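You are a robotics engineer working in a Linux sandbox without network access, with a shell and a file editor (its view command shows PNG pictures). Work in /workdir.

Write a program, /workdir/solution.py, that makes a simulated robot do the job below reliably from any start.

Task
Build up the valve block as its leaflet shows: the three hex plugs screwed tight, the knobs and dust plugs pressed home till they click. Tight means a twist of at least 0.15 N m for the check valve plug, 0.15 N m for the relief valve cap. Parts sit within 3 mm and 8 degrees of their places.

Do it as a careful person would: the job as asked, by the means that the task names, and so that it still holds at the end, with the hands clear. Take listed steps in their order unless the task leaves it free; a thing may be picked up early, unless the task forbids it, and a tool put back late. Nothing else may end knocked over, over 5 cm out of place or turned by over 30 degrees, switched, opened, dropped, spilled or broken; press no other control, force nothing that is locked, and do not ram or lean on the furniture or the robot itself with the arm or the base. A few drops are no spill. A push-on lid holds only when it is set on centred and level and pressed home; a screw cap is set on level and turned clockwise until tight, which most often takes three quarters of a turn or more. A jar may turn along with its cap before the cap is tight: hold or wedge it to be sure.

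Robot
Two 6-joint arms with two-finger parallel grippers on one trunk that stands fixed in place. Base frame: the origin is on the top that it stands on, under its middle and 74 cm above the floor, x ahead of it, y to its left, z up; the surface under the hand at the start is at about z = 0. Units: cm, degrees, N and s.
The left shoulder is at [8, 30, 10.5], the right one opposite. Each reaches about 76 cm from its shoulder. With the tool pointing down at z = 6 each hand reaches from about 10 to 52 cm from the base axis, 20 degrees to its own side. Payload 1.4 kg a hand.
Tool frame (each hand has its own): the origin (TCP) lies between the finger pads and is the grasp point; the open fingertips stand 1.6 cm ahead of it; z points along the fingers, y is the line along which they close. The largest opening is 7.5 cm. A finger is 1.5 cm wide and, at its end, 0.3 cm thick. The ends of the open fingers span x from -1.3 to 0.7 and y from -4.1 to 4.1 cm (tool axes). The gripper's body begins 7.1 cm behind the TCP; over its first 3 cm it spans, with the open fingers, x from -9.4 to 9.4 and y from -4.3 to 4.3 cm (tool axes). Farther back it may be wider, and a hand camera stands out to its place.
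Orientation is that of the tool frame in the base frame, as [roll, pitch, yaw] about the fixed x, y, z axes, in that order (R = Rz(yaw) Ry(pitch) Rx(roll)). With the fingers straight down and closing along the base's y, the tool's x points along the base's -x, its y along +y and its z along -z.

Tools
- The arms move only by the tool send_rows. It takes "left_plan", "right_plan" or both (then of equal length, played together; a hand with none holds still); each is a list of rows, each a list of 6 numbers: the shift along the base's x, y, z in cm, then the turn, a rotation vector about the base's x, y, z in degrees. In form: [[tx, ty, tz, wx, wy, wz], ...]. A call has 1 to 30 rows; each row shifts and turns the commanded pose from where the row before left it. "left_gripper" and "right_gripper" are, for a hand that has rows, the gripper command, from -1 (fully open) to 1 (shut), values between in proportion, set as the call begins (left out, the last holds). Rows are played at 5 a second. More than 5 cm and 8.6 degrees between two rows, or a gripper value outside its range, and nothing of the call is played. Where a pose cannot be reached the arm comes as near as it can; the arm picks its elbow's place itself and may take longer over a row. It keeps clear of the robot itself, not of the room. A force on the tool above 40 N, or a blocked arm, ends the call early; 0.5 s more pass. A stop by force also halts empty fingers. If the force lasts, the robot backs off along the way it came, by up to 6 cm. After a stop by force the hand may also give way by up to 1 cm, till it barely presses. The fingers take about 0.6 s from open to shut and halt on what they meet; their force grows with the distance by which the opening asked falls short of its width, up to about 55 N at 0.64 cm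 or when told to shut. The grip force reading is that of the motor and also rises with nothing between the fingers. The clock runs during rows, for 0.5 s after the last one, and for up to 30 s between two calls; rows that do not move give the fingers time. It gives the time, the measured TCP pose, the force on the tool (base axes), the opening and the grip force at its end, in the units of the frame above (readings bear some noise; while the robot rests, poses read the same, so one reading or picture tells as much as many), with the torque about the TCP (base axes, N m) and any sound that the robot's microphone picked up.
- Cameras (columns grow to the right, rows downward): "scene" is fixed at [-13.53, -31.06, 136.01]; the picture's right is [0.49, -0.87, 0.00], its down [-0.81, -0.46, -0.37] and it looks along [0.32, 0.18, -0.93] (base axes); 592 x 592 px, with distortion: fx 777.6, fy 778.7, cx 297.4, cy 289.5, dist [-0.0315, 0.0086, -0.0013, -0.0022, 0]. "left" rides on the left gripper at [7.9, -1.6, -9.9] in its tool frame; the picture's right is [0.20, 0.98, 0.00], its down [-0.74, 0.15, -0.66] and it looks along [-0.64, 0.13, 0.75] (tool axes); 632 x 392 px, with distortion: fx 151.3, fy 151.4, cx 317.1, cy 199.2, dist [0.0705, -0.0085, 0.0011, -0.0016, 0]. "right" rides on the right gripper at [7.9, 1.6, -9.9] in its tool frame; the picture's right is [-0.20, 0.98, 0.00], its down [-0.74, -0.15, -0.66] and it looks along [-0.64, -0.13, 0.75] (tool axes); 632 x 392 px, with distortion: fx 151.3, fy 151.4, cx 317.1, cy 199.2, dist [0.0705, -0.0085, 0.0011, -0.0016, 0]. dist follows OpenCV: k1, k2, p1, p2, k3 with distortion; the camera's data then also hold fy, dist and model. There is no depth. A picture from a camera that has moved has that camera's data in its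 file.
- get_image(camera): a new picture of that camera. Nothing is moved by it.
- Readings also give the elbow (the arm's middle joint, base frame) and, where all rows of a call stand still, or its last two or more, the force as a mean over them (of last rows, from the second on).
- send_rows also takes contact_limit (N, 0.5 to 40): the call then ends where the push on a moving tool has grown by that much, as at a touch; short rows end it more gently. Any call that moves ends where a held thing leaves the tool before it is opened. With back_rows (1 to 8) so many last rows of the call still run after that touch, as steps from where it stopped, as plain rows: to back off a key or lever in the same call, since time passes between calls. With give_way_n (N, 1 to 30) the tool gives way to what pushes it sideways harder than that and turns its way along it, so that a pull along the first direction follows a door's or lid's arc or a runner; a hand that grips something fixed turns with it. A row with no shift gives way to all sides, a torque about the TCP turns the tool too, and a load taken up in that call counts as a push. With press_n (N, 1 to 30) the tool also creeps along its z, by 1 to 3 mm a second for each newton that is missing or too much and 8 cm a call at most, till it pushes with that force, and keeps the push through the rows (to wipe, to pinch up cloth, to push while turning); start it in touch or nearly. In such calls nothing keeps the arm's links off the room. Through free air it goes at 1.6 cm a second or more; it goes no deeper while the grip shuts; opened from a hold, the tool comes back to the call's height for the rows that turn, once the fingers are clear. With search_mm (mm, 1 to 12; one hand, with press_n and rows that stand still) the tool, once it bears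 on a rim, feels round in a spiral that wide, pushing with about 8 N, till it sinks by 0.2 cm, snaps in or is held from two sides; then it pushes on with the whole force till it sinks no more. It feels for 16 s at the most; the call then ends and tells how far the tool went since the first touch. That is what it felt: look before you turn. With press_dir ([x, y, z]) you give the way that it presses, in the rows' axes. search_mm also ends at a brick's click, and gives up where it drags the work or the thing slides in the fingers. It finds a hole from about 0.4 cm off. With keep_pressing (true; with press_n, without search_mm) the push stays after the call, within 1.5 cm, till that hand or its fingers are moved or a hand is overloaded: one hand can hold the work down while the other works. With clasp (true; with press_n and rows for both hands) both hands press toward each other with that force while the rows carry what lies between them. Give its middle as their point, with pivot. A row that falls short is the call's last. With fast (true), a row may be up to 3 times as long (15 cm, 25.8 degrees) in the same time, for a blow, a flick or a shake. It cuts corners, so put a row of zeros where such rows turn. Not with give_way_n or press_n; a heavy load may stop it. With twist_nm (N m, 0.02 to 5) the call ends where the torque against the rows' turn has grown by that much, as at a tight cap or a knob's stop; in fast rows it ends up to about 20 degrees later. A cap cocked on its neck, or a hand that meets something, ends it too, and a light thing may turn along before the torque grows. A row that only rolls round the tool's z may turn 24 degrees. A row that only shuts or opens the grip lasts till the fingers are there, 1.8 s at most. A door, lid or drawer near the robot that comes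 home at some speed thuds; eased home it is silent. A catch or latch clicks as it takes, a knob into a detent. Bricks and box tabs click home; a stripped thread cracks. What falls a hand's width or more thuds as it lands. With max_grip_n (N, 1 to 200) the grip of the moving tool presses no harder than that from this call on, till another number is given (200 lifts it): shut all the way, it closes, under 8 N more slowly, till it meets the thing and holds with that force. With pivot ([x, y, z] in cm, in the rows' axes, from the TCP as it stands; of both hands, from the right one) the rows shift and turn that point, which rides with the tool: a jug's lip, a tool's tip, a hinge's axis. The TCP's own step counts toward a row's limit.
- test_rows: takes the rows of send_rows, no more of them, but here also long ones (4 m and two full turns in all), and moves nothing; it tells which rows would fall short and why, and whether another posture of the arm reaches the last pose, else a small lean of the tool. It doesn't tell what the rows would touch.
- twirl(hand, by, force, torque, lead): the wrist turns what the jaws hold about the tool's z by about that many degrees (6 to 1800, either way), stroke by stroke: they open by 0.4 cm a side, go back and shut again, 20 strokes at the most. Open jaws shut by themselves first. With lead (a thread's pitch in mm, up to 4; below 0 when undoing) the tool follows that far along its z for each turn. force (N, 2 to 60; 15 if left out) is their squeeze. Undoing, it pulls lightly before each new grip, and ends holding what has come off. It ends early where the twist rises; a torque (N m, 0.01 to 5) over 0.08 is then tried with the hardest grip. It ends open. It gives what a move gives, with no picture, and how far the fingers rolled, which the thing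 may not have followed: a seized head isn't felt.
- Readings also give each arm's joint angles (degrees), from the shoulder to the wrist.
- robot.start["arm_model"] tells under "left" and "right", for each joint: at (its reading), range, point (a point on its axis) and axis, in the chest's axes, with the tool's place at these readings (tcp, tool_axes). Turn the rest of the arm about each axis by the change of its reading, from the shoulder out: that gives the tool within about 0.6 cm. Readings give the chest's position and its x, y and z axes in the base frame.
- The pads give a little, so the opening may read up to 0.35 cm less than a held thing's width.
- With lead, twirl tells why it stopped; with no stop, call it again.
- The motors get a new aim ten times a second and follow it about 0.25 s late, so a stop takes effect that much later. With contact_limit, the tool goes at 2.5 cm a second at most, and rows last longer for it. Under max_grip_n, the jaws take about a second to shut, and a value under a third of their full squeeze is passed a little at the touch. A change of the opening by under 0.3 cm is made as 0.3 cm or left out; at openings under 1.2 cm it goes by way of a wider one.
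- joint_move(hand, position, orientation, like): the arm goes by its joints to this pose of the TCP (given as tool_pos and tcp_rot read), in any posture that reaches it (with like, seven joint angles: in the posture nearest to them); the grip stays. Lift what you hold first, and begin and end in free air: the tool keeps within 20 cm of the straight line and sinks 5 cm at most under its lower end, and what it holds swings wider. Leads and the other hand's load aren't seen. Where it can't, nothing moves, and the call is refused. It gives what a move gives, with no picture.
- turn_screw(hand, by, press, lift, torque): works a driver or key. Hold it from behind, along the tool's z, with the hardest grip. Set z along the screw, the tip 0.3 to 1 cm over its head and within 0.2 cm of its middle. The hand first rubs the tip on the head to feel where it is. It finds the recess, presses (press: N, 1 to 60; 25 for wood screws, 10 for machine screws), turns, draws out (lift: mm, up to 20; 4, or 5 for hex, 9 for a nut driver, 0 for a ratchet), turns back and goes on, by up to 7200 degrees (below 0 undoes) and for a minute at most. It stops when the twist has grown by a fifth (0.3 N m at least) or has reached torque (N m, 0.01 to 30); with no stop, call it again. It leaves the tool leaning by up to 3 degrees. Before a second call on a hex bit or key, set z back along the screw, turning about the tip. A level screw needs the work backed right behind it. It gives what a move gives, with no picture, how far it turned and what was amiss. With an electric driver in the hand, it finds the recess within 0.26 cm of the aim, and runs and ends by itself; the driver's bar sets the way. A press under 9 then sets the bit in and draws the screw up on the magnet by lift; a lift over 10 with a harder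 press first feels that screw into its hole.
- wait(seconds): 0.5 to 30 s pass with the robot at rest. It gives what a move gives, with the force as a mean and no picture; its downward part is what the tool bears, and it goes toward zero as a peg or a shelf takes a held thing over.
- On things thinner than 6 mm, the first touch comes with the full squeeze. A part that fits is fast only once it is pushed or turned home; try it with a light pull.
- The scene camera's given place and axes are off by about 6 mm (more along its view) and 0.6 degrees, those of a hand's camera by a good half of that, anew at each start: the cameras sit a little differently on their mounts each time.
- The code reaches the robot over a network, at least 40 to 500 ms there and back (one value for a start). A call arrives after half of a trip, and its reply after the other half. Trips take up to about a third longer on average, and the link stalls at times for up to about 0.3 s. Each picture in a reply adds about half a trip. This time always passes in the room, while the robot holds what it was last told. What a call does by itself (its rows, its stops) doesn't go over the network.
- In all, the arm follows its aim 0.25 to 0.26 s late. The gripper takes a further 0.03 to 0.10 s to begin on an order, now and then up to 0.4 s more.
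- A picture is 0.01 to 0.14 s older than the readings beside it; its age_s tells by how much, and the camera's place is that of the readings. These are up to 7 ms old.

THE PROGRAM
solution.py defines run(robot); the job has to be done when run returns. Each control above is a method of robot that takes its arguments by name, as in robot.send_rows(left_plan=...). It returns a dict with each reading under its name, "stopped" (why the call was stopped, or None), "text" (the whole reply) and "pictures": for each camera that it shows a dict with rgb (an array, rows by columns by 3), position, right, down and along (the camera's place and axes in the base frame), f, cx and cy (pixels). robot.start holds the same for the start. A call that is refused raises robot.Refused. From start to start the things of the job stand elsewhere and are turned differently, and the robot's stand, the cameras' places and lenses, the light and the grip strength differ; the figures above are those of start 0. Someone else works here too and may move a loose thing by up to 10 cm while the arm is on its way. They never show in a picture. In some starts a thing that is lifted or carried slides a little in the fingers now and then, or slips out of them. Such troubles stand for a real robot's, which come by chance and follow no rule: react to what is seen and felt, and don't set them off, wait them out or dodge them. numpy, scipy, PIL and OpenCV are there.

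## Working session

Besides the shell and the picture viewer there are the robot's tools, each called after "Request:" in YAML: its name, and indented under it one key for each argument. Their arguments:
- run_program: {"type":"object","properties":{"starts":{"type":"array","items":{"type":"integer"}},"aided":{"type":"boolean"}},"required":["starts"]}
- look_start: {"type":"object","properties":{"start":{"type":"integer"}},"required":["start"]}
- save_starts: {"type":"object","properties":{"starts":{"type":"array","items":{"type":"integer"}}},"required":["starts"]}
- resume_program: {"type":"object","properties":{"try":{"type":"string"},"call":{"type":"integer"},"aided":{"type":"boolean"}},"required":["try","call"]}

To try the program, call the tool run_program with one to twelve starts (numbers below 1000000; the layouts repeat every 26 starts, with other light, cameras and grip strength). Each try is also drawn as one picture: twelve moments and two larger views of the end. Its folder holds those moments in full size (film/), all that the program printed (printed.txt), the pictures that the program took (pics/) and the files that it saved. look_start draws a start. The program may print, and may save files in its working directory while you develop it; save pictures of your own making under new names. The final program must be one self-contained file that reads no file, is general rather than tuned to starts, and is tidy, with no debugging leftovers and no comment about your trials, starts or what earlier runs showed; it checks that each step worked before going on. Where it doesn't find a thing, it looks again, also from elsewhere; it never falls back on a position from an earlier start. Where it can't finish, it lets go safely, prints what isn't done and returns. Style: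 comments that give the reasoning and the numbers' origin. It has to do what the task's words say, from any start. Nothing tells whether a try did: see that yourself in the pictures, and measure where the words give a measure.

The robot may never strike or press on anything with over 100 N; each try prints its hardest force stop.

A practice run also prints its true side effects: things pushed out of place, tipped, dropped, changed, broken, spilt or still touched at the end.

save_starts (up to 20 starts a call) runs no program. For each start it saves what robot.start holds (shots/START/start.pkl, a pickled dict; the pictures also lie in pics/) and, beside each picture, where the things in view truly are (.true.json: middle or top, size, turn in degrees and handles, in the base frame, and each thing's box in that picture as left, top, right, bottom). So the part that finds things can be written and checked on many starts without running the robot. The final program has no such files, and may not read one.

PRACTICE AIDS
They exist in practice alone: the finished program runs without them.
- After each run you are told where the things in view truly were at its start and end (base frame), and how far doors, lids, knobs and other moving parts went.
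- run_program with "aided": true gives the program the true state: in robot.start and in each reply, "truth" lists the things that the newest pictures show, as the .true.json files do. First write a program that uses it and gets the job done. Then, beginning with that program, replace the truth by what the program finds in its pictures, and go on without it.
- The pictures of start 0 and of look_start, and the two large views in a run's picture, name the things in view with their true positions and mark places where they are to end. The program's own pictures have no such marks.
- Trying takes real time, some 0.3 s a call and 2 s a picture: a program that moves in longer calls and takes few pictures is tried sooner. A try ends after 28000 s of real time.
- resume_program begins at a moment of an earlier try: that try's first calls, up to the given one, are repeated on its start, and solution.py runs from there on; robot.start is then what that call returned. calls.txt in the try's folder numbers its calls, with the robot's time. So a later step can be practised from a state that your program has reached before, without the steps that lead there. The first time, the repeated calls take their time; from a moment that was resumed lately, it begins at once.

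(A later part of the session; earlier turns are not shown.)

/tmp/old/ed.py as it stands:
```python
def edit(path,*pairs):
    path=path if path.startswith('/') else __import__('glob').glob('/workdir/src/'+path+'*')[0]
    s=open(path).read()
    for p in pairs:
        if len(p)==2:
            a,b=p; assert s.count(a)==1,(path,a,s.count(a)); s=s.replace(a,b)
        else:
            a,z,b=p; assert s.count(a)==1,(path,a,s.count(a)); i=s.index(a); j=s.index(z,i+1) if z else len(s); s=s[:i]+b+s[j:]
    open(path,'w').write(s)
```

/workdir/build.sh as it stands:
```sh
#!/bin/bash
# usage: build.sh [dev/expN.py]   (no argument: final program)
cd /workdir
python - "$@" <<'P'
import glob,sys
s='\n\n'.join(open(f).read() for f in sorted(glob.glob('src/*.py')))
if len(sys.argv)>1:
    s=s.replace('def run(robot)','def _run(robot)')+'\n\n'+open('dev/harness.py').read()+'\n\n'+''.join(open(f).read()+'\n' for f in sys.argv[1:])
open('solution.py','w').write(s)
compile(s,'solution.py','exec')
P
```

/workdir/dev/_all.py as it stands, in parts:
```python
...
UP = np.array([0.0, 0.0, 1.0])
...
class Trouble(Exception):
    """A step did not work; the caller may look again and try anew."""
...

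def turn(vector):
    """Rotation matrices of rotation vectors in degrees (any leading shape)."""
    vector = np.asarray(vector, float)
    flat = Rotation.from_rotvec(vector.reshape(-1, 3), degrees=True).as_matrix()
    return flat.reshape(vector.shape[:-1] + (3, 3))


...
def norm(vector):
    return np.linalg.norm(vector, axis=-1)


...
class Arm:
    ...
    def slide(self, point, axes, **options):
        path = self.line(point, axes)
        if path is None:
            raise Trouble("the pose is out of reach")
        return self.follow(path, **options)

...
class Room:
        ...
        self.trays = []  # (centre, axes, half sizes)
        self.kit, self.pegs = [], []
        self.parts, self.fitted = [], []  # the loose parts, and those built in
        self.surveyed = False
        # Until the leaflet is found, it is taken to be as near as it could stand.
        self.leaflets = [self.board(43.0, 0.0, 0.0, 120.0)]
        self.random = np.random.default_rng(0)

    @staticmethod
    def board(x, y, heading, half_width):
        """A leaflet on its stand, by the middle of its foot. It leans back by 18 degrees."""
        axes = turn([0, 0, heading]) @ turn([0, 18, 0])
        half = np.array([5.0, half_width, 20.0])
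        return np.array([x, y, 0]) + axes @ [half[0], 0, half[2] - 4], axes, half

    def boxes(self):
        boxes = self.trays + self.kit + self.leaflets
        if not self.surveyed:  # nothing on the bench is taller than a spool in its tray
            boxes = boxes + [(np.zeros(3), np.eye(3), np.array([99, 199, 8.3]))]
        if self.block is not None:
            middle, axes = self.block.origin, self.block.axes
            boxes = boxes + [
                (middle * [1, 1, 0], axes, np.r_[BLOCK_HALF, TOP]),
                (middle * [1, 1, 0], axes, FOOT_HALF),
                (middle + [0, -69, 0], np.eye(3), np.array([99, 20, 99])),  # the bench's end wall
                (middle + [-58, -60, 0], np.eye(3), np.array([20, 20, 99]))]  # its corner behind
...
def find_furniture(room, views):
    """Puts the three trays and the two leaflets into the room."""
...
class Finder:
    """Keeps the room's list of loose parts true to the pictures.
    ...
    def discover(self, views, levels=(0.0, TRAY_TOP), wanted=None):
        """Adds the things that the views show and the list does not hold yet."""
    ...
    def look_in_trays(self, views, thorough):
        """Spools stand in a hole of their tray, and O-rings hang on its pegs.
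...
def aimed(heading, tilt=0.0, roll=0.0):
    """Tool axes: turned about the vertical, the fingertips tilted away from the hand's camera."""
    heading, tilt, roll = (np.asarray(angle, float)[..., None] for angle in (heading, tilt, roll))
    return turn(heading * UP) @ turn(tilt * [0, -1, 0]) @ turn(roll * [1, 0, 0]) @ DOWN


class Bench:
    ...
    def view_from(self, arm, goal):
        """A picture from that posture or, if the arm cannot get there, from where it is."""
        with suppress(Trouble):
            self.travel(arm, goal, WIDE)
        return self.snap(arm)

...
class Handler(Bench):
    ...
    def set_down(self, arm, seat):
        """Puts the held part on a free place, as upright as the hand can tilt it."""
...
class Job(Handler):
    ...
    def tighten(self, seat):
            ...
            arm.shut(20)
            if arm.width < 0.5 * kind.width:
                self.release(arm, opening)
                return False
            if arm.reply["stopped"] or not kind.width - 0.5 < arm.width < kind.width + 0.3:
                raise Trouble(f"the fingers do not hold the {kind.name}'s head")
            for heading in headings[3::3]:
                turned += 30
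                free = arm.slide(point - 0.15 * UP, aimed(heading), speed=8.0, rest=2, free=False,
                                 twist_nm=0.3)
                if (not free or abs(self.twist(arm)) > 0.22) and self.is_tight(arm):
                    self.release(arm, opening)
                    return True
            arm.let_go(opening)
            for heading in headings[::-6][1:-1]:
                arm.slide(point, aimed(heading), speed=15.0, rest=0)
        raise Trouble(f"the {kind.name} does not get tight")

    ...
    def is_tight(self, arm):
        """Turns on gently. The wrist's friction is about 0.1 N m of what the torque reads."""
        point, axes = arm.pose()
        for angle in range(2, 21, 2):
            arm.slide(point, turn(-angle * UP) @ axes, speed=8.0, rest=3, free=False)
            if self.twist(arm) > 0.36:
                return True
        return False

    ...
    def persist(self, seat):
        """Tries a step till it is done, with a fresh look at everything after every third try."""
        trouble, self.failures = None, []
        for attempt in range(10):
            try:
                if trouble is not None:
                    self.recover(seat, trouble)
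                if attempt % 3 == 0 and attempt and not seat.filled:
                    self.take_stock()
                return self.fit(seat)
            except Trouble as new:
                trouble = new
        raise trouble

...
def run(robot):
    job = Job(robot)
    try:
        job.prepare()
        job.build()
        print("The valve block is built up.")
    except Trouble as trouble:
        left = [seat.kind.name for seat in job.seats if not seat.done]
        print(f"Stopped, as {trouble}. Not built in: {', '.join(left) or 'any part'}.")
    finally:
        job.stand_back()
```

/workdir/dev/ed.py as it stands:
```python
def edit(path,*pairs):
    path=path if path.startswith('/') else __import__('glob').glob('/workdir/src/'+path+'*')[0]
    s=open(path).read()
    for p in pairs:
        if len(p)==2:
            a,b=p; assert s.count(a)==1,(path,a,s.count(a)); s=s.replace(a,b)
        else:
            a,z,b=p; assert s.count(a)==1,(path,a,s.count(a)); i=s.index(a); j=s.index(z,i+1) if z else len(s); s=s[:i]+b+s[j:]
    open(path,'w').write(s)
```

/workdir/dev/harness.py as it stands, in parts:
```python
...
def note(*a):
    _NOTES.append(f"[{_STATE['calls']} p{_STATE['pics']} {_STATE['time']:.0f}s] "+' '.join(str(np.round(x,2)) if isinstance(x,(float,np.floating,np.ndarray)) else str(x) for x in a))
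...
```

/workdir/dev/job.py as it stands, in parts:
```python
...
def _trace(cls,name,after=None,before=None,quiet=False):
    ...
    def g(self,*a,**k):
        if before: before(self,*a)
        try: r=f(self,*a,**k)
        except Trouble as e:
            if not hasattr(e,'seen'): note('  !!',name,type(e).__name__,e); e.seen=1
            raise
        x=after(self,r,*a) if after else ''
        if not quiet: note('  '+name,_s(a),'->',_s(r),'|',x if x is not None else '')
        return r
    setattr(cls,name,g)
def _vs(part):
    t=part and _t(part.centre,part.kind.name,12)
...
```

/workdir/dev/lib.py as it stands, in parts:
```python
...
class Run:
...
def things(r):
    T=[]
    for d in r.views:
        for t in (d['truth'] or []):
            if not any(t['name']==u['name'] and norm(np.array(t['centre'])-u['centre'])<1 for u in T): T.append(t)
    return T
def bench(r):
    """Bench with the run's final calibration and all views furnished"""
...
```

```bash
cd /workdir/dev && cat > e1.py <<'EOF'
from ed import edit
edit('80',('''                free = arm.slide(point - 0.15 * UP, aimed(heading), speed=8.0, rest=2, free=False,
                                 twist_nm=0.3)
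''','''                free = self.turn_head(arm, point - 0.15 * UP, aimed(heading), twist_nm=0.3)
'''),
('''    @staticmethod
    def twist(arm):''','''    @staticmethod
    def turn_head(arm, point, axes, **options):
        """Turns the fingers with a plug's head between them; tells whether they got there."""
        free = arm.slide(point, axes, speed=8.0, free=False, **options)
        if arm.width < 2.0:  # the smallest head is 2.7 cm across its flats
            raise Trouble("the fingers have slid off a plug's head")
        return free

    @staticmethod
    def twist(arm):'''),
('''            arm.slide(point, turn(-angle * UP) @ axes, speed=8.0, rest=3, free=False)
''','''            self.turn_head(arm, point, turn(-angle * UP) @ axes, rest=3)
'''),
('''            except Trouble as new:
                trouble = new
''','''            except SETBACKS as new:
                trouble = new
'''),
('''    except Trouble as trouble:
        left =''','''    except SETBACKS as trouble:
        left ='''),
('''                with suppress(Trouble):
                    self.set_down(''','''                with suppress(*SETBACKS):
                    self.set_down('''))
edit('10',('''def turn(vector):''','''# A fit that is left without data, as by a blocked view, is a reason to look again as well.
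SETBACKS = (Trouble, ValueError, IndexError, cv2.error)


def turn(vector):'''))
edit('/workdir/dev/job.py',('''            if not hasattr(e,'seen'): note('  !!',name,type(e).__name__,e); e.seen=1
            raise
''','''            if not hasattr(e,'seen'): note('  !!',name,type(e).__name__,e); e.seen=1
            raise
        except Exception as e:
            if not hasattr(e,'seen'): note('  !! BUG',name,type(e).__name__,e,_tb.format_exc()[-700:].replace('\\n',' // ')); e.seen=1
            raise
'''))
EOF
python e1.py; cd ..; ./build.sh dev/job.py; cd dev; export OMP_NUM_THREADS=1; cat > t3.py <<'EOF'
from lib import *
for s in (196,183,187,201):
    r=Run((33,s)); n0=[v['number'] for v in r.views if v['seat'] is None] if 'seat' in r.views[-1] else 30
    r.vd={n:d for n,d in r.vd.items() if d.get('seat') is None}; b=bench(r); V=[v for v in b.views if v.number>6]; find_furniture(b.room,V); F=Finder(b.room)
    import time; t=time.time(); F.look_in_trays(V,True); F.discover(V)
    T=things(r)
    print(s,len(b.room.parts),len(F.finds),round(time.time()-t,1),[(q.kind.name,q.centre.round(1),round(q.match,2)) for q in b.room.parts if min(norm(q.centre-u['centre']) for u in T if q.kind.name.endswith(u['name']))>1])
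EOF
python t3.py; cat sum.py
```

```text
import sys,glob,re
n=int(sys.argv[1]); only=[int(x) for x in sys.argv[2:]]
for d in sorted(glob.glob(f'/workdir/runs/{n:03d}_start*'),key=lambda d:int(d.split('start')[1])):
    s=int(d.split('start')[1])
    if only and s not in only: continue
    try: L=open(d+'/notes.txt').read().split('\n')
    except Exception: print(d,'no notes'); continue
    P=open(d+'/printed.txt').read().strip().split('\n')
    print(f'== {s} (L{s%26})',' | '.join(P[-3:])[-230:])
    seat='';hs=[];out=[]
    for l in L:
        m=re.match(r'\[(\d+) p(\d+) (\d+)s\]\s+(.*)',l)
        if not m: continue
        c,p,t,x=m.groups(); o=None
        if x.startswith('FIT'):
            seat=x[4:].split(']')[0].replace('valve ','').replace('check','ck').replace('relief','rel')+']'
        elif x.startswith('height'): hs.append(x.split()[1])
        elif x.startswith('lower'):
            if len(hs)>2: o='hops '+' '.join(hs)
            hs=[]
        elif x.startswith('!!'): o=x+(' hops '+' '.join(hs) if hs else ''); hs=[]
        elif x.startswith(('STOP','SEARCH','NOTE')): o=x[:90]
        elif x.startswith('set_down'): o='set_down'
        elif x.startswith('heard') and 'snap' not in x: o=x
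        elif x.startswith('recheck'):
            m=re.search(r'truth-belief \[(.*?)\] tilt (\d+)',x); r=x.split('->')[1]
            mt=re.search(r'\] t(\d+)',r)
            if r.strip().startswith('None'): o='recheck gone '+(m.group(0) if m else '')
            elif m and (max(abs(float(v)) for v in m.group(1).split())>0.55 or ('ball' not in x and min(abs(int(m.group(2))-int(mt.group(1))),abs(180-int(m.group(2))-int(mt.group(1))) if 'spring' in x or 'ring' in x else 999)>8)): o='recheck '+r[:130]
        elif x.startswith('hover'):
            m=re.search(r'w ([\d.]+) truth-belief\(tool\) \[(.*?)\] tilt (\d+)',x)
            if m and (max(abs(float(v)) for v in m.group(2).split())>0.5 or ('ball' not in seat and x.startswith('hover') and 6<int(m.group(3))<174)): o=x[:5]+' '+m.group(0)
        elif x.startswith(('fit','tighten')):
            m=re.search(r'truth \[(.*?)\] tilt (\d+)',x)
            if m:
                v=[float(v) for v in m.group(1).split()]; tl=int(m.group(2))
                if max(map(abs,v))>0.33 or ('ball' not in seat and 6<tl<174): o='BAD '+x[:5]+' '+m.group(0)
            m=re.search(r'-> (\d+)',x)
            if m and not 950<int(m.group(1))<1250: o=(o or '')+' turned '+m.group(1)
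        if o: out.append(f'  [{c} p{p}] {seat} '+re.sub(r'\s+',' ',o))
    lim=int(__import__('os').environ.get('LIM',14))
    print('\n'.join(out[:lim])+(f'\n  ... {len(out)-lim} more' if len(out)>lim else '')) if out else NoneTraceback (most recent call last):
  File "/workdir/dev/t3.py", line 3, in <module>
    r=Run((33,s)); n0=[v['number'] for v in r.views if v['seat'] is None] if 'seat' in r.views[-1] else 30
                                                       ~^^^^^^^^
KeyError: 'seat'
```

```bash
cd /workdir/dev; export OMP_NUM_THREADS=1; sed -i "s/; n0=.*$//" t3.py; sed -i "s/if d.get('seat') is None}/if n<=int(re.search(r' p(\\\\d+) .* block',open(r.dir+'\/notes.txt').read()).group(1))}/" t3.py; python t3.py
```

```text
Traceback (most recent call last):
  File "/workdir/dev/t3.py", line 7, in <module>
    print(s,len(b.room.parts),len(F.finds),round(time.time()-t,1),[(q.kind.name,q.centre.round(1),round(q.match,2)) for q in b.room.parts if min(norm(q.centre-u['centre']) for u in T if q.kind.name.endswith(u['name']))>1])
                                                                                                                                             ~~~^^^^^^^^^^^^^^^^^^^^^^^^^^^^^^^^^^^^^^^^^^^^^^^^^^^^^^^^^^^^^^^^^^^^^^^^^^
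ValueError: min() iterable argument is empty
```

```bash
cd /workdir/dev; export OMP_NUM_THREADS=1; sed -i "s/min(norm(q.centre-u\['centre'\]) for u in T if q.kind.name.endswith(u\['name'\]))/min([9]+[norm(q.centre-u['centre']) for u in T if q.kind.name.endswith(u['name'])])/" t3.py; python t3.py
```

```text
196 20 20 24.4 [('relief valve cap', array([36.3,  0.1,  1.6]), np.float64(0.74)), ('spool knob', array([ 16.8, -31. ,   1.3]), np.float64(0.74)), ('blue dust plug', array([ 50.9, -26.6,   1.2]), np.float64(0.64))]
183 20 20 26.5 [('relief valve cap', array([36. , -7.4,  1.6]), np.float64(0.75)), ('blue dust plug', array([ 30.2, -38. ,   1.2]), np.float64(0.68))]
187 20 20 19.9 [('relief valve cap', array([ 23.6, -21.1,   3.4]), np.float64(0.66)), ('blue dust plug', array([40.1, -4.3,  1.2]), np.float64(0.76)), ('spool knob', array([40.4, -9.1,  1.3]), np.float64(0.77))]
201 20 21 19.9 [('relief valve cap', array([ 27.4, -39.9,   1.6]), np.float64(0.82)), ('blue dust plug', array([ 34.9, -43.4,   1.2]), np.float64(0.82)), ('spool knob', array([ 17.8, -25.4,   1.3]), np.float64(0.72))]
```

Request:
run_program:
  starts: [209,210,211,214,215,217,218,219,221,224,225,226]
  aided: true

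```text
start 209: the program ran to its end; ended at 1009 s after 456 calls; force stops 0; side effects: none; picture: runs/034_start209/film.png
truly, at the start (base frame, cm): steel ball middle [33.0, 6.2, 1.0], turned -57.0 degrees; check spring middle [40.2, 19.7, 1.0], turned -162.0 degrees; check valve o-ring middle [22.3, 37.2, 2.9], turned -90.0 degrees; return spring middle [48.5, 28.2, 1.1], turned -3.0 degrees; valve spool middle [39.7, 31.0, 4.5], turned -90.0 degrees; steel ball middle [21.5, 18.3, 1.0], turned -49.0 degrees; check spring middle [39.0, -27.1, 2.8], turned 141.0 degrees; check valve o-ring middle [21.6, -27.4, 2.9], turned -84.0 degrees; valve spool middle [38.3, -19.3, 4.5], turned -84.0 degrees; relief poppet middle [40.5, -0.9, 0.9], turned -11.0 degrees; relief spring middle [44.5, 40.7, 1.0], turned -85.0 degrees; relief valve o-ring middle [33.2, -26.1, 2.9], turned -84.0 degrees; check valve plug middle [13.0, -2.2, 1.4], turned -8.0 degrees; spool knob middle [40.0, 15.3, 1.3], turned -89.0 degrees; dust plug middle [13.4, 31.3, 1.2], turned -163.0 degrees; check valve plug middle [18.9, -21.1, 3.2], turned 63.0 degrees
truly, at the end (base frame, cm): steel ball middle [23.6, -1.8, 2.5], turned -118.0 degrees; check spring middle [23.6, 11.3, 4.1], turned -146.0 degrees; check valve o-ring middle [22.3, 37.2, 2.9], turned -90.0 degrees; return spring middle [48.5, 28.2, 1.1], turned -3.0 degrees; valve spool middle [39.7, 31.0, 4.5], turned -90.0 degrees; steel ball middle [23.6, 11.4, 2.5], turned -171.0 degrees; check spring middle [23.5, -1.9, 4.1], turned -147.0 degrees; check valve o-ring middle [21.6, -27.4, 2.9], turned -84.0 degrees; return spring middle [25.8, -37.2, 1.1], turned 1.0 degrees; valve spool middle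 [38.3, -19.3, 4.5], turned -84.0 degrees; relief poppet middle [23.7, 4.8, 1.5], turned -2.0 degrees; relief spring middle [23.6, 4.8, 3.8], turned -58.0 degrees; relief valve o-ring middle [33.2, -26.1, 2.9], turned -84.0 degrees; check valve plug middle [13.0, -2.2, 1.4], turned -8.0 degrees; spool knob middle [40.0, 15.3, 1.3], turned -89.0 degrees; dust plug middle [13.4, 31.3, 1.2], turned -163.0 degrees
Stopped, as there is no way to take the relief valve o-ring. Not built in: relief valve o-ring, check valve o-ring, check valve o-ring, relief valve cap, check valve plug, check valve plug, return spring, return spring, valve spool, valve spool, spool knob, spool knob, red dust plug, blue dust plug.
calls 456 pics 137 cpu 236

start 210: the program ran to its end; ended at 973 s after 408 calls; force stops 0; side effects: none; picture: runs/034_start210/film.png
truly, at the start (base frame, cm): steel ball middle [12.7, -1.1, 1.0], turned 154.0 degrees; check spring middle [34.9, 9.2, 1.0], turned 122.0 degrees; check valve o-ring middle [21.7, 27.5, 2.9], turned -89.0 degrees; return spring middle [18.5, 34.5, 1.1], turned 127.0 degrees; valve spool middle [39.2, 21.5, 4.5], turned -89.0 degrees; steel ball middle [20.6, -20.4, 1.0], turned 38.0 degrees; check spring middle [40.4, -36.7, 2.8], turned -136.0 degrees; return spring middle [34.4, 1.6, 1.1], turned 64.0 degrees; valve spool middle [39.7, -31.4, 4.5], turned -90.0 degrees; relief poppet middle [41.2, 6.7, 0.9], turned -168.0 degrees; relief spring middle [46.0, 23.4, 1.4], turned -88.0 degrees; relief valve o-ring middle [33.9, -37.6, 2.9], turned -90.0 degrees; check valve plug middle [12.4, 13.4, 1.4], turned -30.0 degrees; spool knob middle [35.1, 31.9, 1.3], turned -13.0 degrees; dust plug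 middle [16.8, 1.9, 1.2], turned -179.0 degrees; check valve plug middle [12.8, -16.3, 1.4], turned -39.0 degrees
truly, at the end (base frame, cm): steel ball middle [23.6, 1.3, 2.5], turned 173.0 degrees; check spring middle [23.6, 1.5, 4.1], turned 96.0 degrees; check valve o-ring middle [21.7, 27.5, 2.9], turned -89.0 degrees; return spring middle [18.5, 34.5, 1.1], turned 127.0 degrees; valve spool middle [39.2, 21.5, 4.5], turned -89.0 degrees; steel ball middle [23.6, -11.8, 2.5], turned 148.0 degrees; check spring middle [23.6, -11.9, 4.1], turned -78.0 degrees; check valve o-ring middle [22.3, -37.6, 2.9], turned -90.0 degrees; return spring middle [34.4, 1.6, 1.1], turned 64.0 degrees; valve spool middle [39.8, -31.5, 4.5], turned -90.0 degrees; relief poppet middle [23.6, -5.3, 1.5], turned 176.0 degrees; relief spring middle [23.5, -5.1, 3.8], turned -168.0 degrees; relief valve o-ring middle [33.9, -37.6, 2.9], turned -90.0 degrees; check valve plug middle [12.4, 13.4, 1.4], turned -30.0 degrees; spool knob middle [35.1, 31.9, 1.3], turned -13.0 degrees; dust plug middle [16.8, 1.9, 1.2], turned -179.0 degrees
Stopped, as there is no way to take the relief valve o-ring. Not built in: relief valve o-ring, check valve o-ring, check valve o-ring, relief valve cap, check valve plug, check valve plug, return spring, return spring, valve spool, valve spool, spool knob, spool knob, red dust plug, blue dust plug.
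calls 408 pics 125 cpu 218

start 211: the simulator could not run this start; take another

start 214: the program ran to its end; ended at 989 s after 430 calls; force stops 0; side effects: none; picture: runs/034_start214/film.png
truly, at the start (base frame, cm): steel ball middle [33.6, -8.6, 1.0], turned 49.0 degrees; check spring middle [18.9, 10.4, 1.0], turned 11.0 degrees; check valve o-ring middle [21.9, 34.3, 2.9], turned -90.0 degrees; return spring middle [29.7, 12.7, 1.1], turned -169.0 degrees; valve spool middle [39.3, 28.1, 4.5], turned -90.0 degrees; steel ball middle [33.7, -40.1, 1.0], turned 63.0 degrees; check spring middle [32.4, -1.9, 1.0], turned 81.0 degrees; check valve o-ring middle [23.0, -32.9, 2.9], turned -91.0 degrees; return spring middle [23.9, -22.2, 2.9], turned 146.0 degrees; valve spool middle [40.6, -27.1, 4.5], turned -91.0 degrees; relief poppet middle [35.8, 32.8, 2.7], turned 16.0 degrees; relief spring middle [16.1, 28.2, 1.4], turned -64.0 degrees; relief valve o-ring middle [34.6, -33.2, 2.9], turned -91.0 degrees; check valve plug middle [41.1, 1.8, 1.4], turned -155.0 degrees; spool knob middle [34.2, 22.5, 3.1], turned -122.0 degrees; dust plug middle [41.7, -6.3, 1.2], turned -112.0 degrees
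truly, at the end (base frame, cm): steel ball middle [23.6, 6.3, 2.5], turned 147.0 degrees; check spring middle [23.7, 6.4, 4.1], turned 58.0 degrees; check valve o-ring middle [21.9, 34.3, 2.9], turned -90.0 degrees; return spring middle [29.7, 12.7, 1.1], turned -169.0 degrees; valve spool middle [39.3, 28.1, 4.5], turned -90.0 degrees; steel ball middle [23.7, -6.8, 2.5], turned 141.0 degrees; check spring middle [23.7, -6.7, 4.1], turned 128.0 degrees; check valve o-ring middle [23.0, -32.9, 2.9], turned -91.0 degrees; return spring middle [23.9, -22.2, 2.9], turned 146.0 degrees; valve spool middle [40.6, -27.1, 4.5], turned -91.0 degrees; relief poppet middle [23.6, -0.1, 1.5], turned -48.0 degrees; relief spring middle [23.5, -0.1, 3.8], turned -155.0 degrees; relief valve o-ring middle [34.6, -33.2, 2.9], turned -91.0 degrees; check valve plug middle [41.1, 1.8, 1.4], turned -155.0 degrees; spool knob middle [34.2, 22.5, 3.1], turned -122.0 degrees; dust plug middle [41.7, -6.3, 1.2], turned -112.0 degrees
Stopped, as there is no way to take the relief valve o-ring. Not built in: relief valve o-ring, check valve o-ring, check valve o-ring, relief valve cap, check valve plug, check valve plug, return spring, return spring, valve spool, valve spool, spool knob, spool knob, red dust plug, blue dust plug.
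calls 430 pics 130 cpu 217

start 215: the program ran to its end; ended at 1031 s after 463 calls; force stops 0; side effects: none; picture: runs/034_start215/film.png
truly, at the start (base frame, cm): steel ball middle [43.7, 37.2, 1.0], turned -122.0 degrees; check spring middle [38.6, 39.1, 2.8], turned -60.0 degrees; check valve o-ring middle [22.3, 37.2, 2.9], turned -90.0 degrees; return spring middle [29.0, 20.8, 1.1], turned 96.0 degrees; valve spool middle [39.7, 31.0, 4.5], turned -90.0 degrees; steel ball middle [17.3, 3.5, 1.0], turned -5.0 degrees; check spring middle [16.5, -6.1, 1.0], turned 67.0 degrees; check valve o-ring middle [22.3, -27.6, 2.9], turned -90.0 degrees; return spring middle [38.9, -3.4, 1.1], turned 109.0 degrees; valve spool middle [39.7, -21.4, 4.5], turned -90.0 degrees; relief poppet middle [31.3, 41.8, 0.9], turned -176.0 degrees; relief spring middle [21.9, 19.3, 1.4], turned -138.0 degrees; relief valve o-ring middle [33.9, -27.6, 2.9], turned -90.0 degrees; check valve plug middle [16.6, 31.9, 1.4], turned 6.0 degrees; spool knob middle [33.4, 32.8, 3.1], turned -169.0 degrees; dust plug middle [36.0, 6.2, 1.2], turned 48.0 degrees
truly, at the end (base frame, cm): check spring middle [23.7, 11.4, 4.1], turned -132.0 degrees; check valve o-ring middle [22.3, 37.2, 2.9], turned -90.0 degrees; return spring middle [29.0, 20.8, 1.1], turned 96.0 degrees; valve spool middle [39.7, 31.0, 4.5], turned -90.0 degrees; steel ball middle [23.6, -1.9, 2.5], turned 54.0 degrees; check spring middle [23.7, -1.9, 4.1], turned 39.0 degrees; check valve o-ring middle [22.3, -27.6, 2.9], turned -90.0 degrees; return spring middle [38.9, -3.4, 1.1], turned 109.0 degrees; valve spool middle [39.7, -21.4, 4.5], turned -90.0 degrees; relief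 poppet middle [23.5, 4.7, 1.5], turned 43.0 degrees; relief spring middle [23.7, 4.7, 3.8], turned 179.0 degrees; relief valve o-ring middle [33.9, -27.6, 2.9], turned -90.0 degrees; check valve plug middle [16.6, 31.9, 1.4], turned 6.0 degrees; spool knob middle [33.4, 32.8, 3.1], turned -169.0 degrees; dust plug middle [36.0, 6.2, 1.2], turned 48.0 degrees; check valve plug middle [16.4, -20.0, 1.4], turned 124.0 degrees
Stopped, as there is no way to take the relief valve o-ring. Not built in: relief valve o-ring, check valve o-ring, check valve o-ring, relief valve cap, check valve plug, check valve plug, return spring, return spring, valve spool, valve spool, spool knob, spool knob, red dust plug, blue dust plug.
calls 463 pics 137 cpu 242

start 217: the program ran to its end; ended at 991 s after 462 calls; force stops 0; side effects: none; picture: runs/034_start217/film.png
truly, at the start (base frame, cm): steel ball middle [34.9, 14.1, 2.8], turned -154.0 degrees; check spring middle [18.7, -4.2, 1.0], turned -144.0 degrees; check valve o-ring middle [20.6, 23.7, 2.9], turned -89.0 degrees; return spring middle [32.7, 28.8, 0.7], turned -169.0 degrees; valve spool middle [38.1, 18.0, 4.5], turned -89.0 degrees; steel ball middle [40.0, -17.0, 1.0], turned -101.0 degrees; check spring middle [23.0, -28.1, 1.0], turned 132.0 degrees; check valve o-ring middle [22.4, -44.8, 2.9], turned -92.0 degrees; return spring middle [38.8, -33.8, 2.9], turned 106.0 degrees; valve spool middle [40.0, -39.1, 4.5], turned -92.0 degrees; relief poppet middle [13.7, 2.2, 0.9], turned 158.0 degrees; relief spring middle [15.0, 18.2, 1.0], turned -88.0 degrees; relief valve o-ring middle [34.0, -45.1, 2.9], turned -92.0 degrees; check valve plug middle [24.2, 3.7, 2.2], turned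 -167.0 degrees; spool knob middle [34.1, 4.6, 1.3], turned 25.0 degrees; dust plug middle [13.9, -9.1, 1.2], turned -151.0 degrees
truly, at the end (base frame, cm): steel ball middle [23.6, -3.6, 2.5], turned 174.0 degrees; check spring middle [23.5, -3.5, 4.1], turned 172.0 degrees; check valve o-ring middle [20.6, 23.7, 2.9], turned -89.0 degrees; return spring middle [32.7, 28.8, 0.7], turned -169.0 degrees; valve spool middle [38.1, 18.0, 4.5], turned -89.0 degrees; steel ball middle [23.6, -16.8, 2.5], turned -113.0 degrees; check spring middle [23.5, -16.8, 4.1], turned 46.0 degrees; check valve o-ring middle [22.4, -44.8, 2.9], turned -92.0 degrees; return spring middle [38.8, -33.8, 2.9], turned 106.0 degrees; valve spool middle [40.0, -39.1, 4.5], turned -92.0 degrees; relief poppet middle [23.6, -10.2, 1.5], turned -115.0 degrees; relief spring middle [23.6, -10.1, 3.8], turned 114.0 degrees; relief valve o-ring middle [34.0, -45.1, 2.9], turned -92.0 degrees; check valve plug middle [24.2, 3.7, 2.2], turned -167.0 degrees; spool knob middle [34.1, 4.6, 1.3], turned 25.0 degrees; dust plug middle [13.9, -9.1, 1.2], turned -151.0 degrees
Stopped, as there is no way to take the relief valve o-ring. Not built in: relief valve o-ring, check valve o-ring, check valve o-ring, relief valve cap, check valve plug, check valve plug, return spring, return spring, valve spool, valve spool, spool knob, spool knob, red dust plug, blue dust plug.
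calls 462 pics 136 cpu 226

start 218: the simulator could not run this start; take another

start 219: the program ran to its end; ended at 946 s after 425 calls; force stops 0; side effects: none; picture: runs/034_start219/film.png
truly, at the start (base frame, cm): steel ball middle [27.7, 18.4, 2.8], turned 59.0 degrees; check spring middle [35.3, 3.3, 1.0], turned 144.0 degrees; check valve o-ring middle [22.3, 22.2, 2.9], turned -90.0 degrees; return spring middle [38.7, 8.1, 2.9], turned -175.0 degrees; valve spool middle [39.7, 16.0, 4.5], turned -90.0 degrees; steel ball middle [16.2, -47.5, 1.0], turned 116.0 degrees; check spring middle [32.3, -25.0, 1.0], turned -25.0 degrees; check valve o-ring middle [22.3, -42.6, 2.9], turned -90.0 degrees; return spring middle [16.8, -25.7, 1.1], turned -27.0 degrees; valve spool middle [39.7, -36.4, 4.5], turned -90.0 degrees; relief poppet middle [14.8, 10.3, 0.9], turned -126.0 degrees; relief spring middle [14.0, -4.4, 1.4], turned 173.0 degrees; relief valve o-ring middle [33.9, -42.6, 2.9], turned -90.0 degrees; check valve plug middle [18.2, -19.8, 1.4], turned -46.0 degrees; spool knob middle [17.5, 19.0, 1.3], turned -87.0 degrees; dust plug middle [39.6, -12.8, 1.2], turned 141.0 degrees
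truly, at the end (base frame, cm): check spring middle [23.5, -3.6, 4.1], turned 87.0 degrees; check valve o-ring middle [22.3, 22.2, 2.9], turned -90.0 degrees; return spring middle [38.7, 8.1, 2.9], turned -175.0 degrees; valve spool middle [39.7, 16.0, 4.5], turned -90.0 degrees; steel ball middle [23.7, -16.8, 2.5], turned 107.0 degrees; check spring middle [23.7, -16.7, 4.1], turned 26.0 degrees; check valve o-ring middle [22.3, -42.6, 2.9], turned -90.0 degrees; valve spool middle [39.7, -36.4, 4.5], turned -90.0 degrees; relief poppet middle [23.6, -10.3, 1.5], turned -48.0 degrees; relief spring middle [23.7, -10.1, 3.8], turned 150.0 degrees; relief valve o-ring middle [33.9, -42.6, 2.9], turned -90.0 degrees; check valve plug middle [18.2, -19.8, 1.4], turned -46.0 degrees; spool knob middle [17.5, 19.0, 1.3], turned -87.0 degrees; dust plug middle [39.6, -12.8, 1.2], turned 141.0 degrees; check valve plug middle [28.3, -36.8, 3.2], turned 113.0 degrees; spool knob middle [47.2, -37.8, 1.3], turned 136.0 degrees
Stopped, as there is no way to take the relief valve o-ring. Not built in: relief valve o-ring, check valve o-ring, check valve o-ring, relief valve cap, check valve plug, check valve plug, return spring, return spring, valve spool, valve spool, spool knob, spool knob, red dust plug, blue dust plug.
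calls 425 pics 128 cpu 211

start 221: the program ran to its end; ended at 868 s after 403 calls; force stops 0; side effects: none; picture: runs/034_start221/film.png
truly, at the start (base frame, cm): steel ball middle [39.4, -7.4, 1.0], turned 90.0 degrees; check spring middle [27.2, 8.5, 2.8], turned -54.0 degrees; check valve o-ring middle [20.8, 11.5, 2.9], turned -85.0 degrees; return spring middle [40.5, -17.5, 1.1], turned 173.0 degrees; valve spool middle [38.6, 6.7, 4.5], turned -85.0 degrees; steel ball middle [30.7, -62.5, 1.0], turned 121.0 degrees; check spring middle [38.2, -54.0, 2.8], turned 140.0 degrees; check valve o-ring middle [22.3, -52.6, 2.9], turned -90.0 degrees; return spring middle [34.5, -42.8, 2.9], turned 81.0 degrees; valve spool middle [39.7, -46.4, 4.5], turned -90.0 degrees; relief poppet middle [14.3, -1.9, 0.9], turned -110.0 degrees; relief spring middle [13.1, 15.2, 1.4], turned 106.0 degrees; relief valve o-ring middle [33.9, -52.6, 2.9], turned -90.0 degrees; check valve plug middle [34.9, -21.7, 1.4], turned -2.0 degrees; spool knob middle [37.1, 12.8, 3.1], turned 10.0 degrees; dust plug middle [9.2, -0.5, 1.2], turned 168.0 degrees
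truly, at the end (base frame, cm): check spring middle [23.7, -13.6, 4.1], turned -68.0 degrees; check valve o-ring middle [20.8, 11.5, 2.9], turned -85.0 degrees; return spring middle [40.5, -17.5, 1.1], turned 173.0 degrees; valve spool middle [38.6, 6.7, 4.5], turned -85.0 degrees; steel ball middle [23.6, -26.8, 2.5], turned 96.0 degrees; check spring middle [23.7, -26.8, 4.1], turned 178.0 degrees; check valve o-ring middle [22.3, -52.6, 2.9], turned -90.0 degrees; return spring middle [34.5, -42.8, 2.9], turned 81.0 degrees; valve spool middle [39.7, -46.4, 4.5], turned -90.0 degrees; relief poppet middle [23.6, -20.2, 1.5], turned -171.0 degrees; relief spring middle [23.6, -20.2, 3.8], turned 107.0 degrees; relief valve o-ring middle [33.9, -52.6, 2.9], turned -90.0 degrees; check valve plug middle [34.9, -21.7, 1.4], turned -2.0 degrees; spool knob middle [37.1, 12.8, 3.1], turned 10.0 degrees; dust plug middle [9.2, -0.5, 1.2], turned 168.0 degrees; check valve plug middle [36.8, -33.9, 1.4], turned -165.0 degrees
Stopped, as there is no way to take the relief valve o-ring. Not built in: relief valve o-ring, check valve o-ring, check valve o-ring, relief valve cap, check valve plug, check valve plug, return spring, return spring, valve spool, valve spool, spool knob, spool knob, red dust plug, blue dust plug.
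calls 403 pics 122 cpu 221

start 224: the program ran to its end; ended at 859 s after 416 calls; force stops 0; side effects: none; picture: runs/034_start224/film.png
truly, at the start (base frame, cm): steel ball middle [40.3, 15.2, 1.0], turned 10.0 degrees; check spring middle [37.8, 21.3, 2.8], turned 29.0 degrees; check valve o-ring middle [22.3, 32.2, 2.9], turned -90.0 degrees; return spring middle [23.9, 15.5, 1.1], turned -151.0 degrees; valve spool middle [39.7, 26.0, 4.5], turned -90.0 degrees; steel ball middle [19.0, 8.7, 1.0], turned -6.0 degrees; check spring middle [14.9, -28.9, 1.0], turned -153.0 degrees; check valve o-ring middle [20.2, -32.5, 2.9], turned -94.0 degrees; return spring middle [38.8, -12.9, 1.1], turned -77.0 degrees; valve spool middle [38.0, -27.5, 4.5], turned -94.0 degrees; relief poppet middle [15.2, 4.7, 0.9], turned 146.0 degrees; relief spring middle [49.2, 27.2, 1.4], turned -27.0 degrees; relief valve o-ring middle [31.8, -33.3, 2.9], turned -94.0 degrees; check valve plug middle [16.9, 20.7, 1.4], turned -161.0 degrees; spool knob middle [26.3, 37.3, 1.3], turned -77.0 degrees; dust plug middle [36.4, 10.4, 1.2], turned -178.0 degrees
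truly, at the end (base frame, cm): steel ball middle [23.5, -6.7, 2.5], turned 102.0 degrees; check spring middle [23.5, 6.3, 4.1], turned 21.0 degrees; check valve o-ring middle [22.3, 32.2, 2.9], turned -90.0 degrees; return spring middle [23.9, 15.5, 1.1], turned -151.0 degrees; valve spool middle [39.7, 26.0, 4.5], turned -90.0 degrees; steel ball middle [23.7, 6.4, 2.5], turned 82.0 degrees; check spring middle [23.5, -6.8, 4.1], turned -61.0 degrees; check valve o-ring middle [20.2, -32.5, 2.9], turned -94.0 degrees; return spring middle [38.8, -12.9, 1.1], turned -77.0 degrees; valve spool middle [38.0, -27.5, 4.5], turned -94.0 degrees; relief poppet middle [23.5, -0.3, 1.5], turned 176.0 degrees; relief spring middle [23.7, -0.1, 3.8], turned -88.0 degrees; relief valve o-ring middle [31.8, -33.3, 2.9], turned -94.0 degrees; check valve plug middle [16.9, 20.7, 1.4], turned -161.0 degrees; spool knob middle [26.3, 37.3, 1.3], turned -77.0 degrees; dust plug middle [36.4, 10.4, 1.2], turned -178.0 degrees
Stopped, as there is no way to take the relief valve o-ring. Not built in: relief valve o-ring, check valve o-ring, check valve o-ring, relief valve cap, check valve plug, check valve plug, return spring, return spring, valve spool, valve spool, spool knob, spool knob, red dust plug, blue dust plug.
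calls 416 pics 126 cpu 223

start 225: the program ran to its end; ended at 1818 s after 717 calls; force stops 1, the hardest at 40 N; side effects: none; picture: runs/034_start225/film.png
truly, at the start (base frame, cm): steel ball middle [33.0, -4.6, 1.0], turned -149.0 degrees; check spring middle [16.4, 6.8, 1.0], turned 85.0 degrees; check valve o-ring middle [21.8, 35.4, 2.9], turned -97.0 degrees; return spring middle [33.7, 27.2, 2.9], turned 63.0 degrees; valve spool middle [38.4, 27.2, 4.5], turned -97.0 degrees; steel ball middle [45.6, -12.6, 1.0], turned 72.0 degrees; check spring middle [15.2, -9.5, 1.0], turned 148.0 degrees; check valve o-ring middle [22.3, -32.6, 2.9], turned -90.0 degrees; return spring middle [34.9, -27.3, 2.9], turned -78.0 degrees; valve spool middle [39.7, -26.4, 4.5], turned -90.0 degrees; relief poppet middle [14.1, 25.7, 0.9], turned 27.0 degrees; relief spring middle [20.5, 22.2, 3.2], turned 22.0 degrees; relief valve o-ring middle [33.9, -32.6, 2.9], turned -90.0 degrees; check valve plug middle [27.9, 33.2, 3.2], turned 21.0 degrees; spool knob middle [39.1, 7.5, 1.3], turned -136.0 degrees; dust plug middle [15.7, 14.1, 1.2], turned 61.0 degrees
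truly, at the end (base frame, cm): steel ball middle [23.5, 6.5, 2.5], turned -80.0 degrees; check spring middle [23.5, 6.3, 4.1], turned 149.0 degrees; check valve o-ring middle [21.8, 35.4, 2.9], turned -97.0 degrees; return spring middle [33.7, 27.2, 2.9], turned 63.0 degrees; valve spool middle [38.4, 27.2, 4.5], turned -97.0 degrees; steel ball middle [23.7, -6.8, 2.5], turned 130.0 degrees; check spring middle [23.7, -6.8, 4.1], turned 137.0 degrees; check valve o-ring middle [22.3, -32.6, 2.9], turned -90.0 degrees; return spring middle [34.9, -27.3, 2.9], turned -78.0 degrees; valve spool middle [39.7, -26.4, 4.5], turned -90.0 degrees; relief poppet middle [23.6, -0.2, 1.5], turned 7.0 degrees; relief spring middle [23.6, -0.2, 3.8], turned -22.0 degrees; relief valve o-ring middle [33.9, -32.6, 2.9], turned -90.0 degrees; check valve plug middle [27.9, 33.2, 3.2], turned 21.0 degrees; spool knob middle [39.1, 7.5, 1.3], turned -136.0 degrees; dust plug middle [15.7, 14.1, 1.2], turned 61.0 degrees
Stopped, as there is no way to take the relief valve o-ring. Not built in: relief valve o-ring, check valve o-ring, check valve o-ring, relief valve cap, check valve plug, check valve plug, return spring, return spring, valve spool, valve spool, spool knob, spool knob, red dust plug, blue dust plug.
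calls 717 pics 253 cpu 345

start 226: the program ran to its end; ended at 774 s after 391 calls; force stops 0; side effects: none; picture: runs/034_start226/film.png
truly, at the start (base frame, cm): steel ball middle [44.0, 27.4, 1.0], turned -62.0 degrees; check spring middle [38.9, -2.2, 1.0], turned 37.0 degrees; return spring middle [37.5, 36.8, 1.1], turned -30.0 degrees; valve spool middle [39.1, 26.7, 4.5], turned -90.0 degrees; steel ball middle [19.5, -37.3, 1.0], turned -128.0 degrees; check spring middle [24.1, -40.3, 1.0], turned -115.0 degrees; check valve o-ring middle [22.3, -32.6, 2.9], turned -90.0 degrees; return spring middle [40.1, 4.2, 1.1], turned -55.0 degrees; valve spool middle [39.7, -26.4, 4.5], turned -90.0 degrees; relief poppet middle [34.5, 1.2, 0.9], turned -10.0 degrees; relief spring middle [17.6, 22.5, 1.4], turned -150.0 degrees; relief valve o-ring middle [33.9, -32.6, 2.9], turned -90.0 degrees; check valve plug middle [12.4, 15.8, 1.4], turned -79.0 degrees; spool knob middle [19.1, 7.2, 1.3], turned 157.0 degrees; dust plug middle [44.1, 4.5, 1.2], turned 9.0 degrees; check valve plug middle [38.3, -12.8, 1.4], turned 167.0 degrees
truly, at the end (base frame, cm): check spring middle [23.7, 6.3, 4.1], turned 21.0 degrees; check valve o-ring middle [21.7, 32.8, 2.9], turned -90.0 degrees; return spring middle [37.5, 36.8, 1.1], turned -30.0 degrees; valve spool middle [39.1, 26.7, 4.5], turned -90.0 degrees; check spring middle [23.5, -6.9, 4.1], turned -56.0 degrees; check valve o-ring middle [22.3, -32.6, 2.9], turned -90.0 degrees; return spring middle [40.1, 4.2, 1.1], turned -55.0 degrees; valve spool middle [39.7, -26.4, 4.5], turned -90.0 degrees; relief poppet middle [23.6, -0.2, 1.5], turned -20.0 degrees; relief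 spring middle [23.6, -0.1, 3.8], turned 147.0 degrees; relief valve o-ring middle [33.9, -32.6, 2.9], turned -90.0 degrees; check valve plug middle [12.4, 15.8, 1.4], turned -79.0 degrees; spool knob middle [19.1, 7.2, 1.3], turned 157.0 degrees; dust plug middle [44.1, 4.5, 1.2], turned 9.0 degrees; check valve plug middle [38.3, -12.8, 1.4], turned 167.0 degrees; spool knob middle [14.9, -16.6, 1.3], turned -178.0 degrees
Stopped, as there is no way to take the relief valve o-ring. Not built in: relief valve o-ring, check valve o-ring, check valve o-ring, relief valve cap, check valve plug, check valve plug, return spring, return spring, valve spool, valve spool, spool knob, spool knob, red dust plug, blue dust plug.
calls 391 pics 124 cpu 217
```

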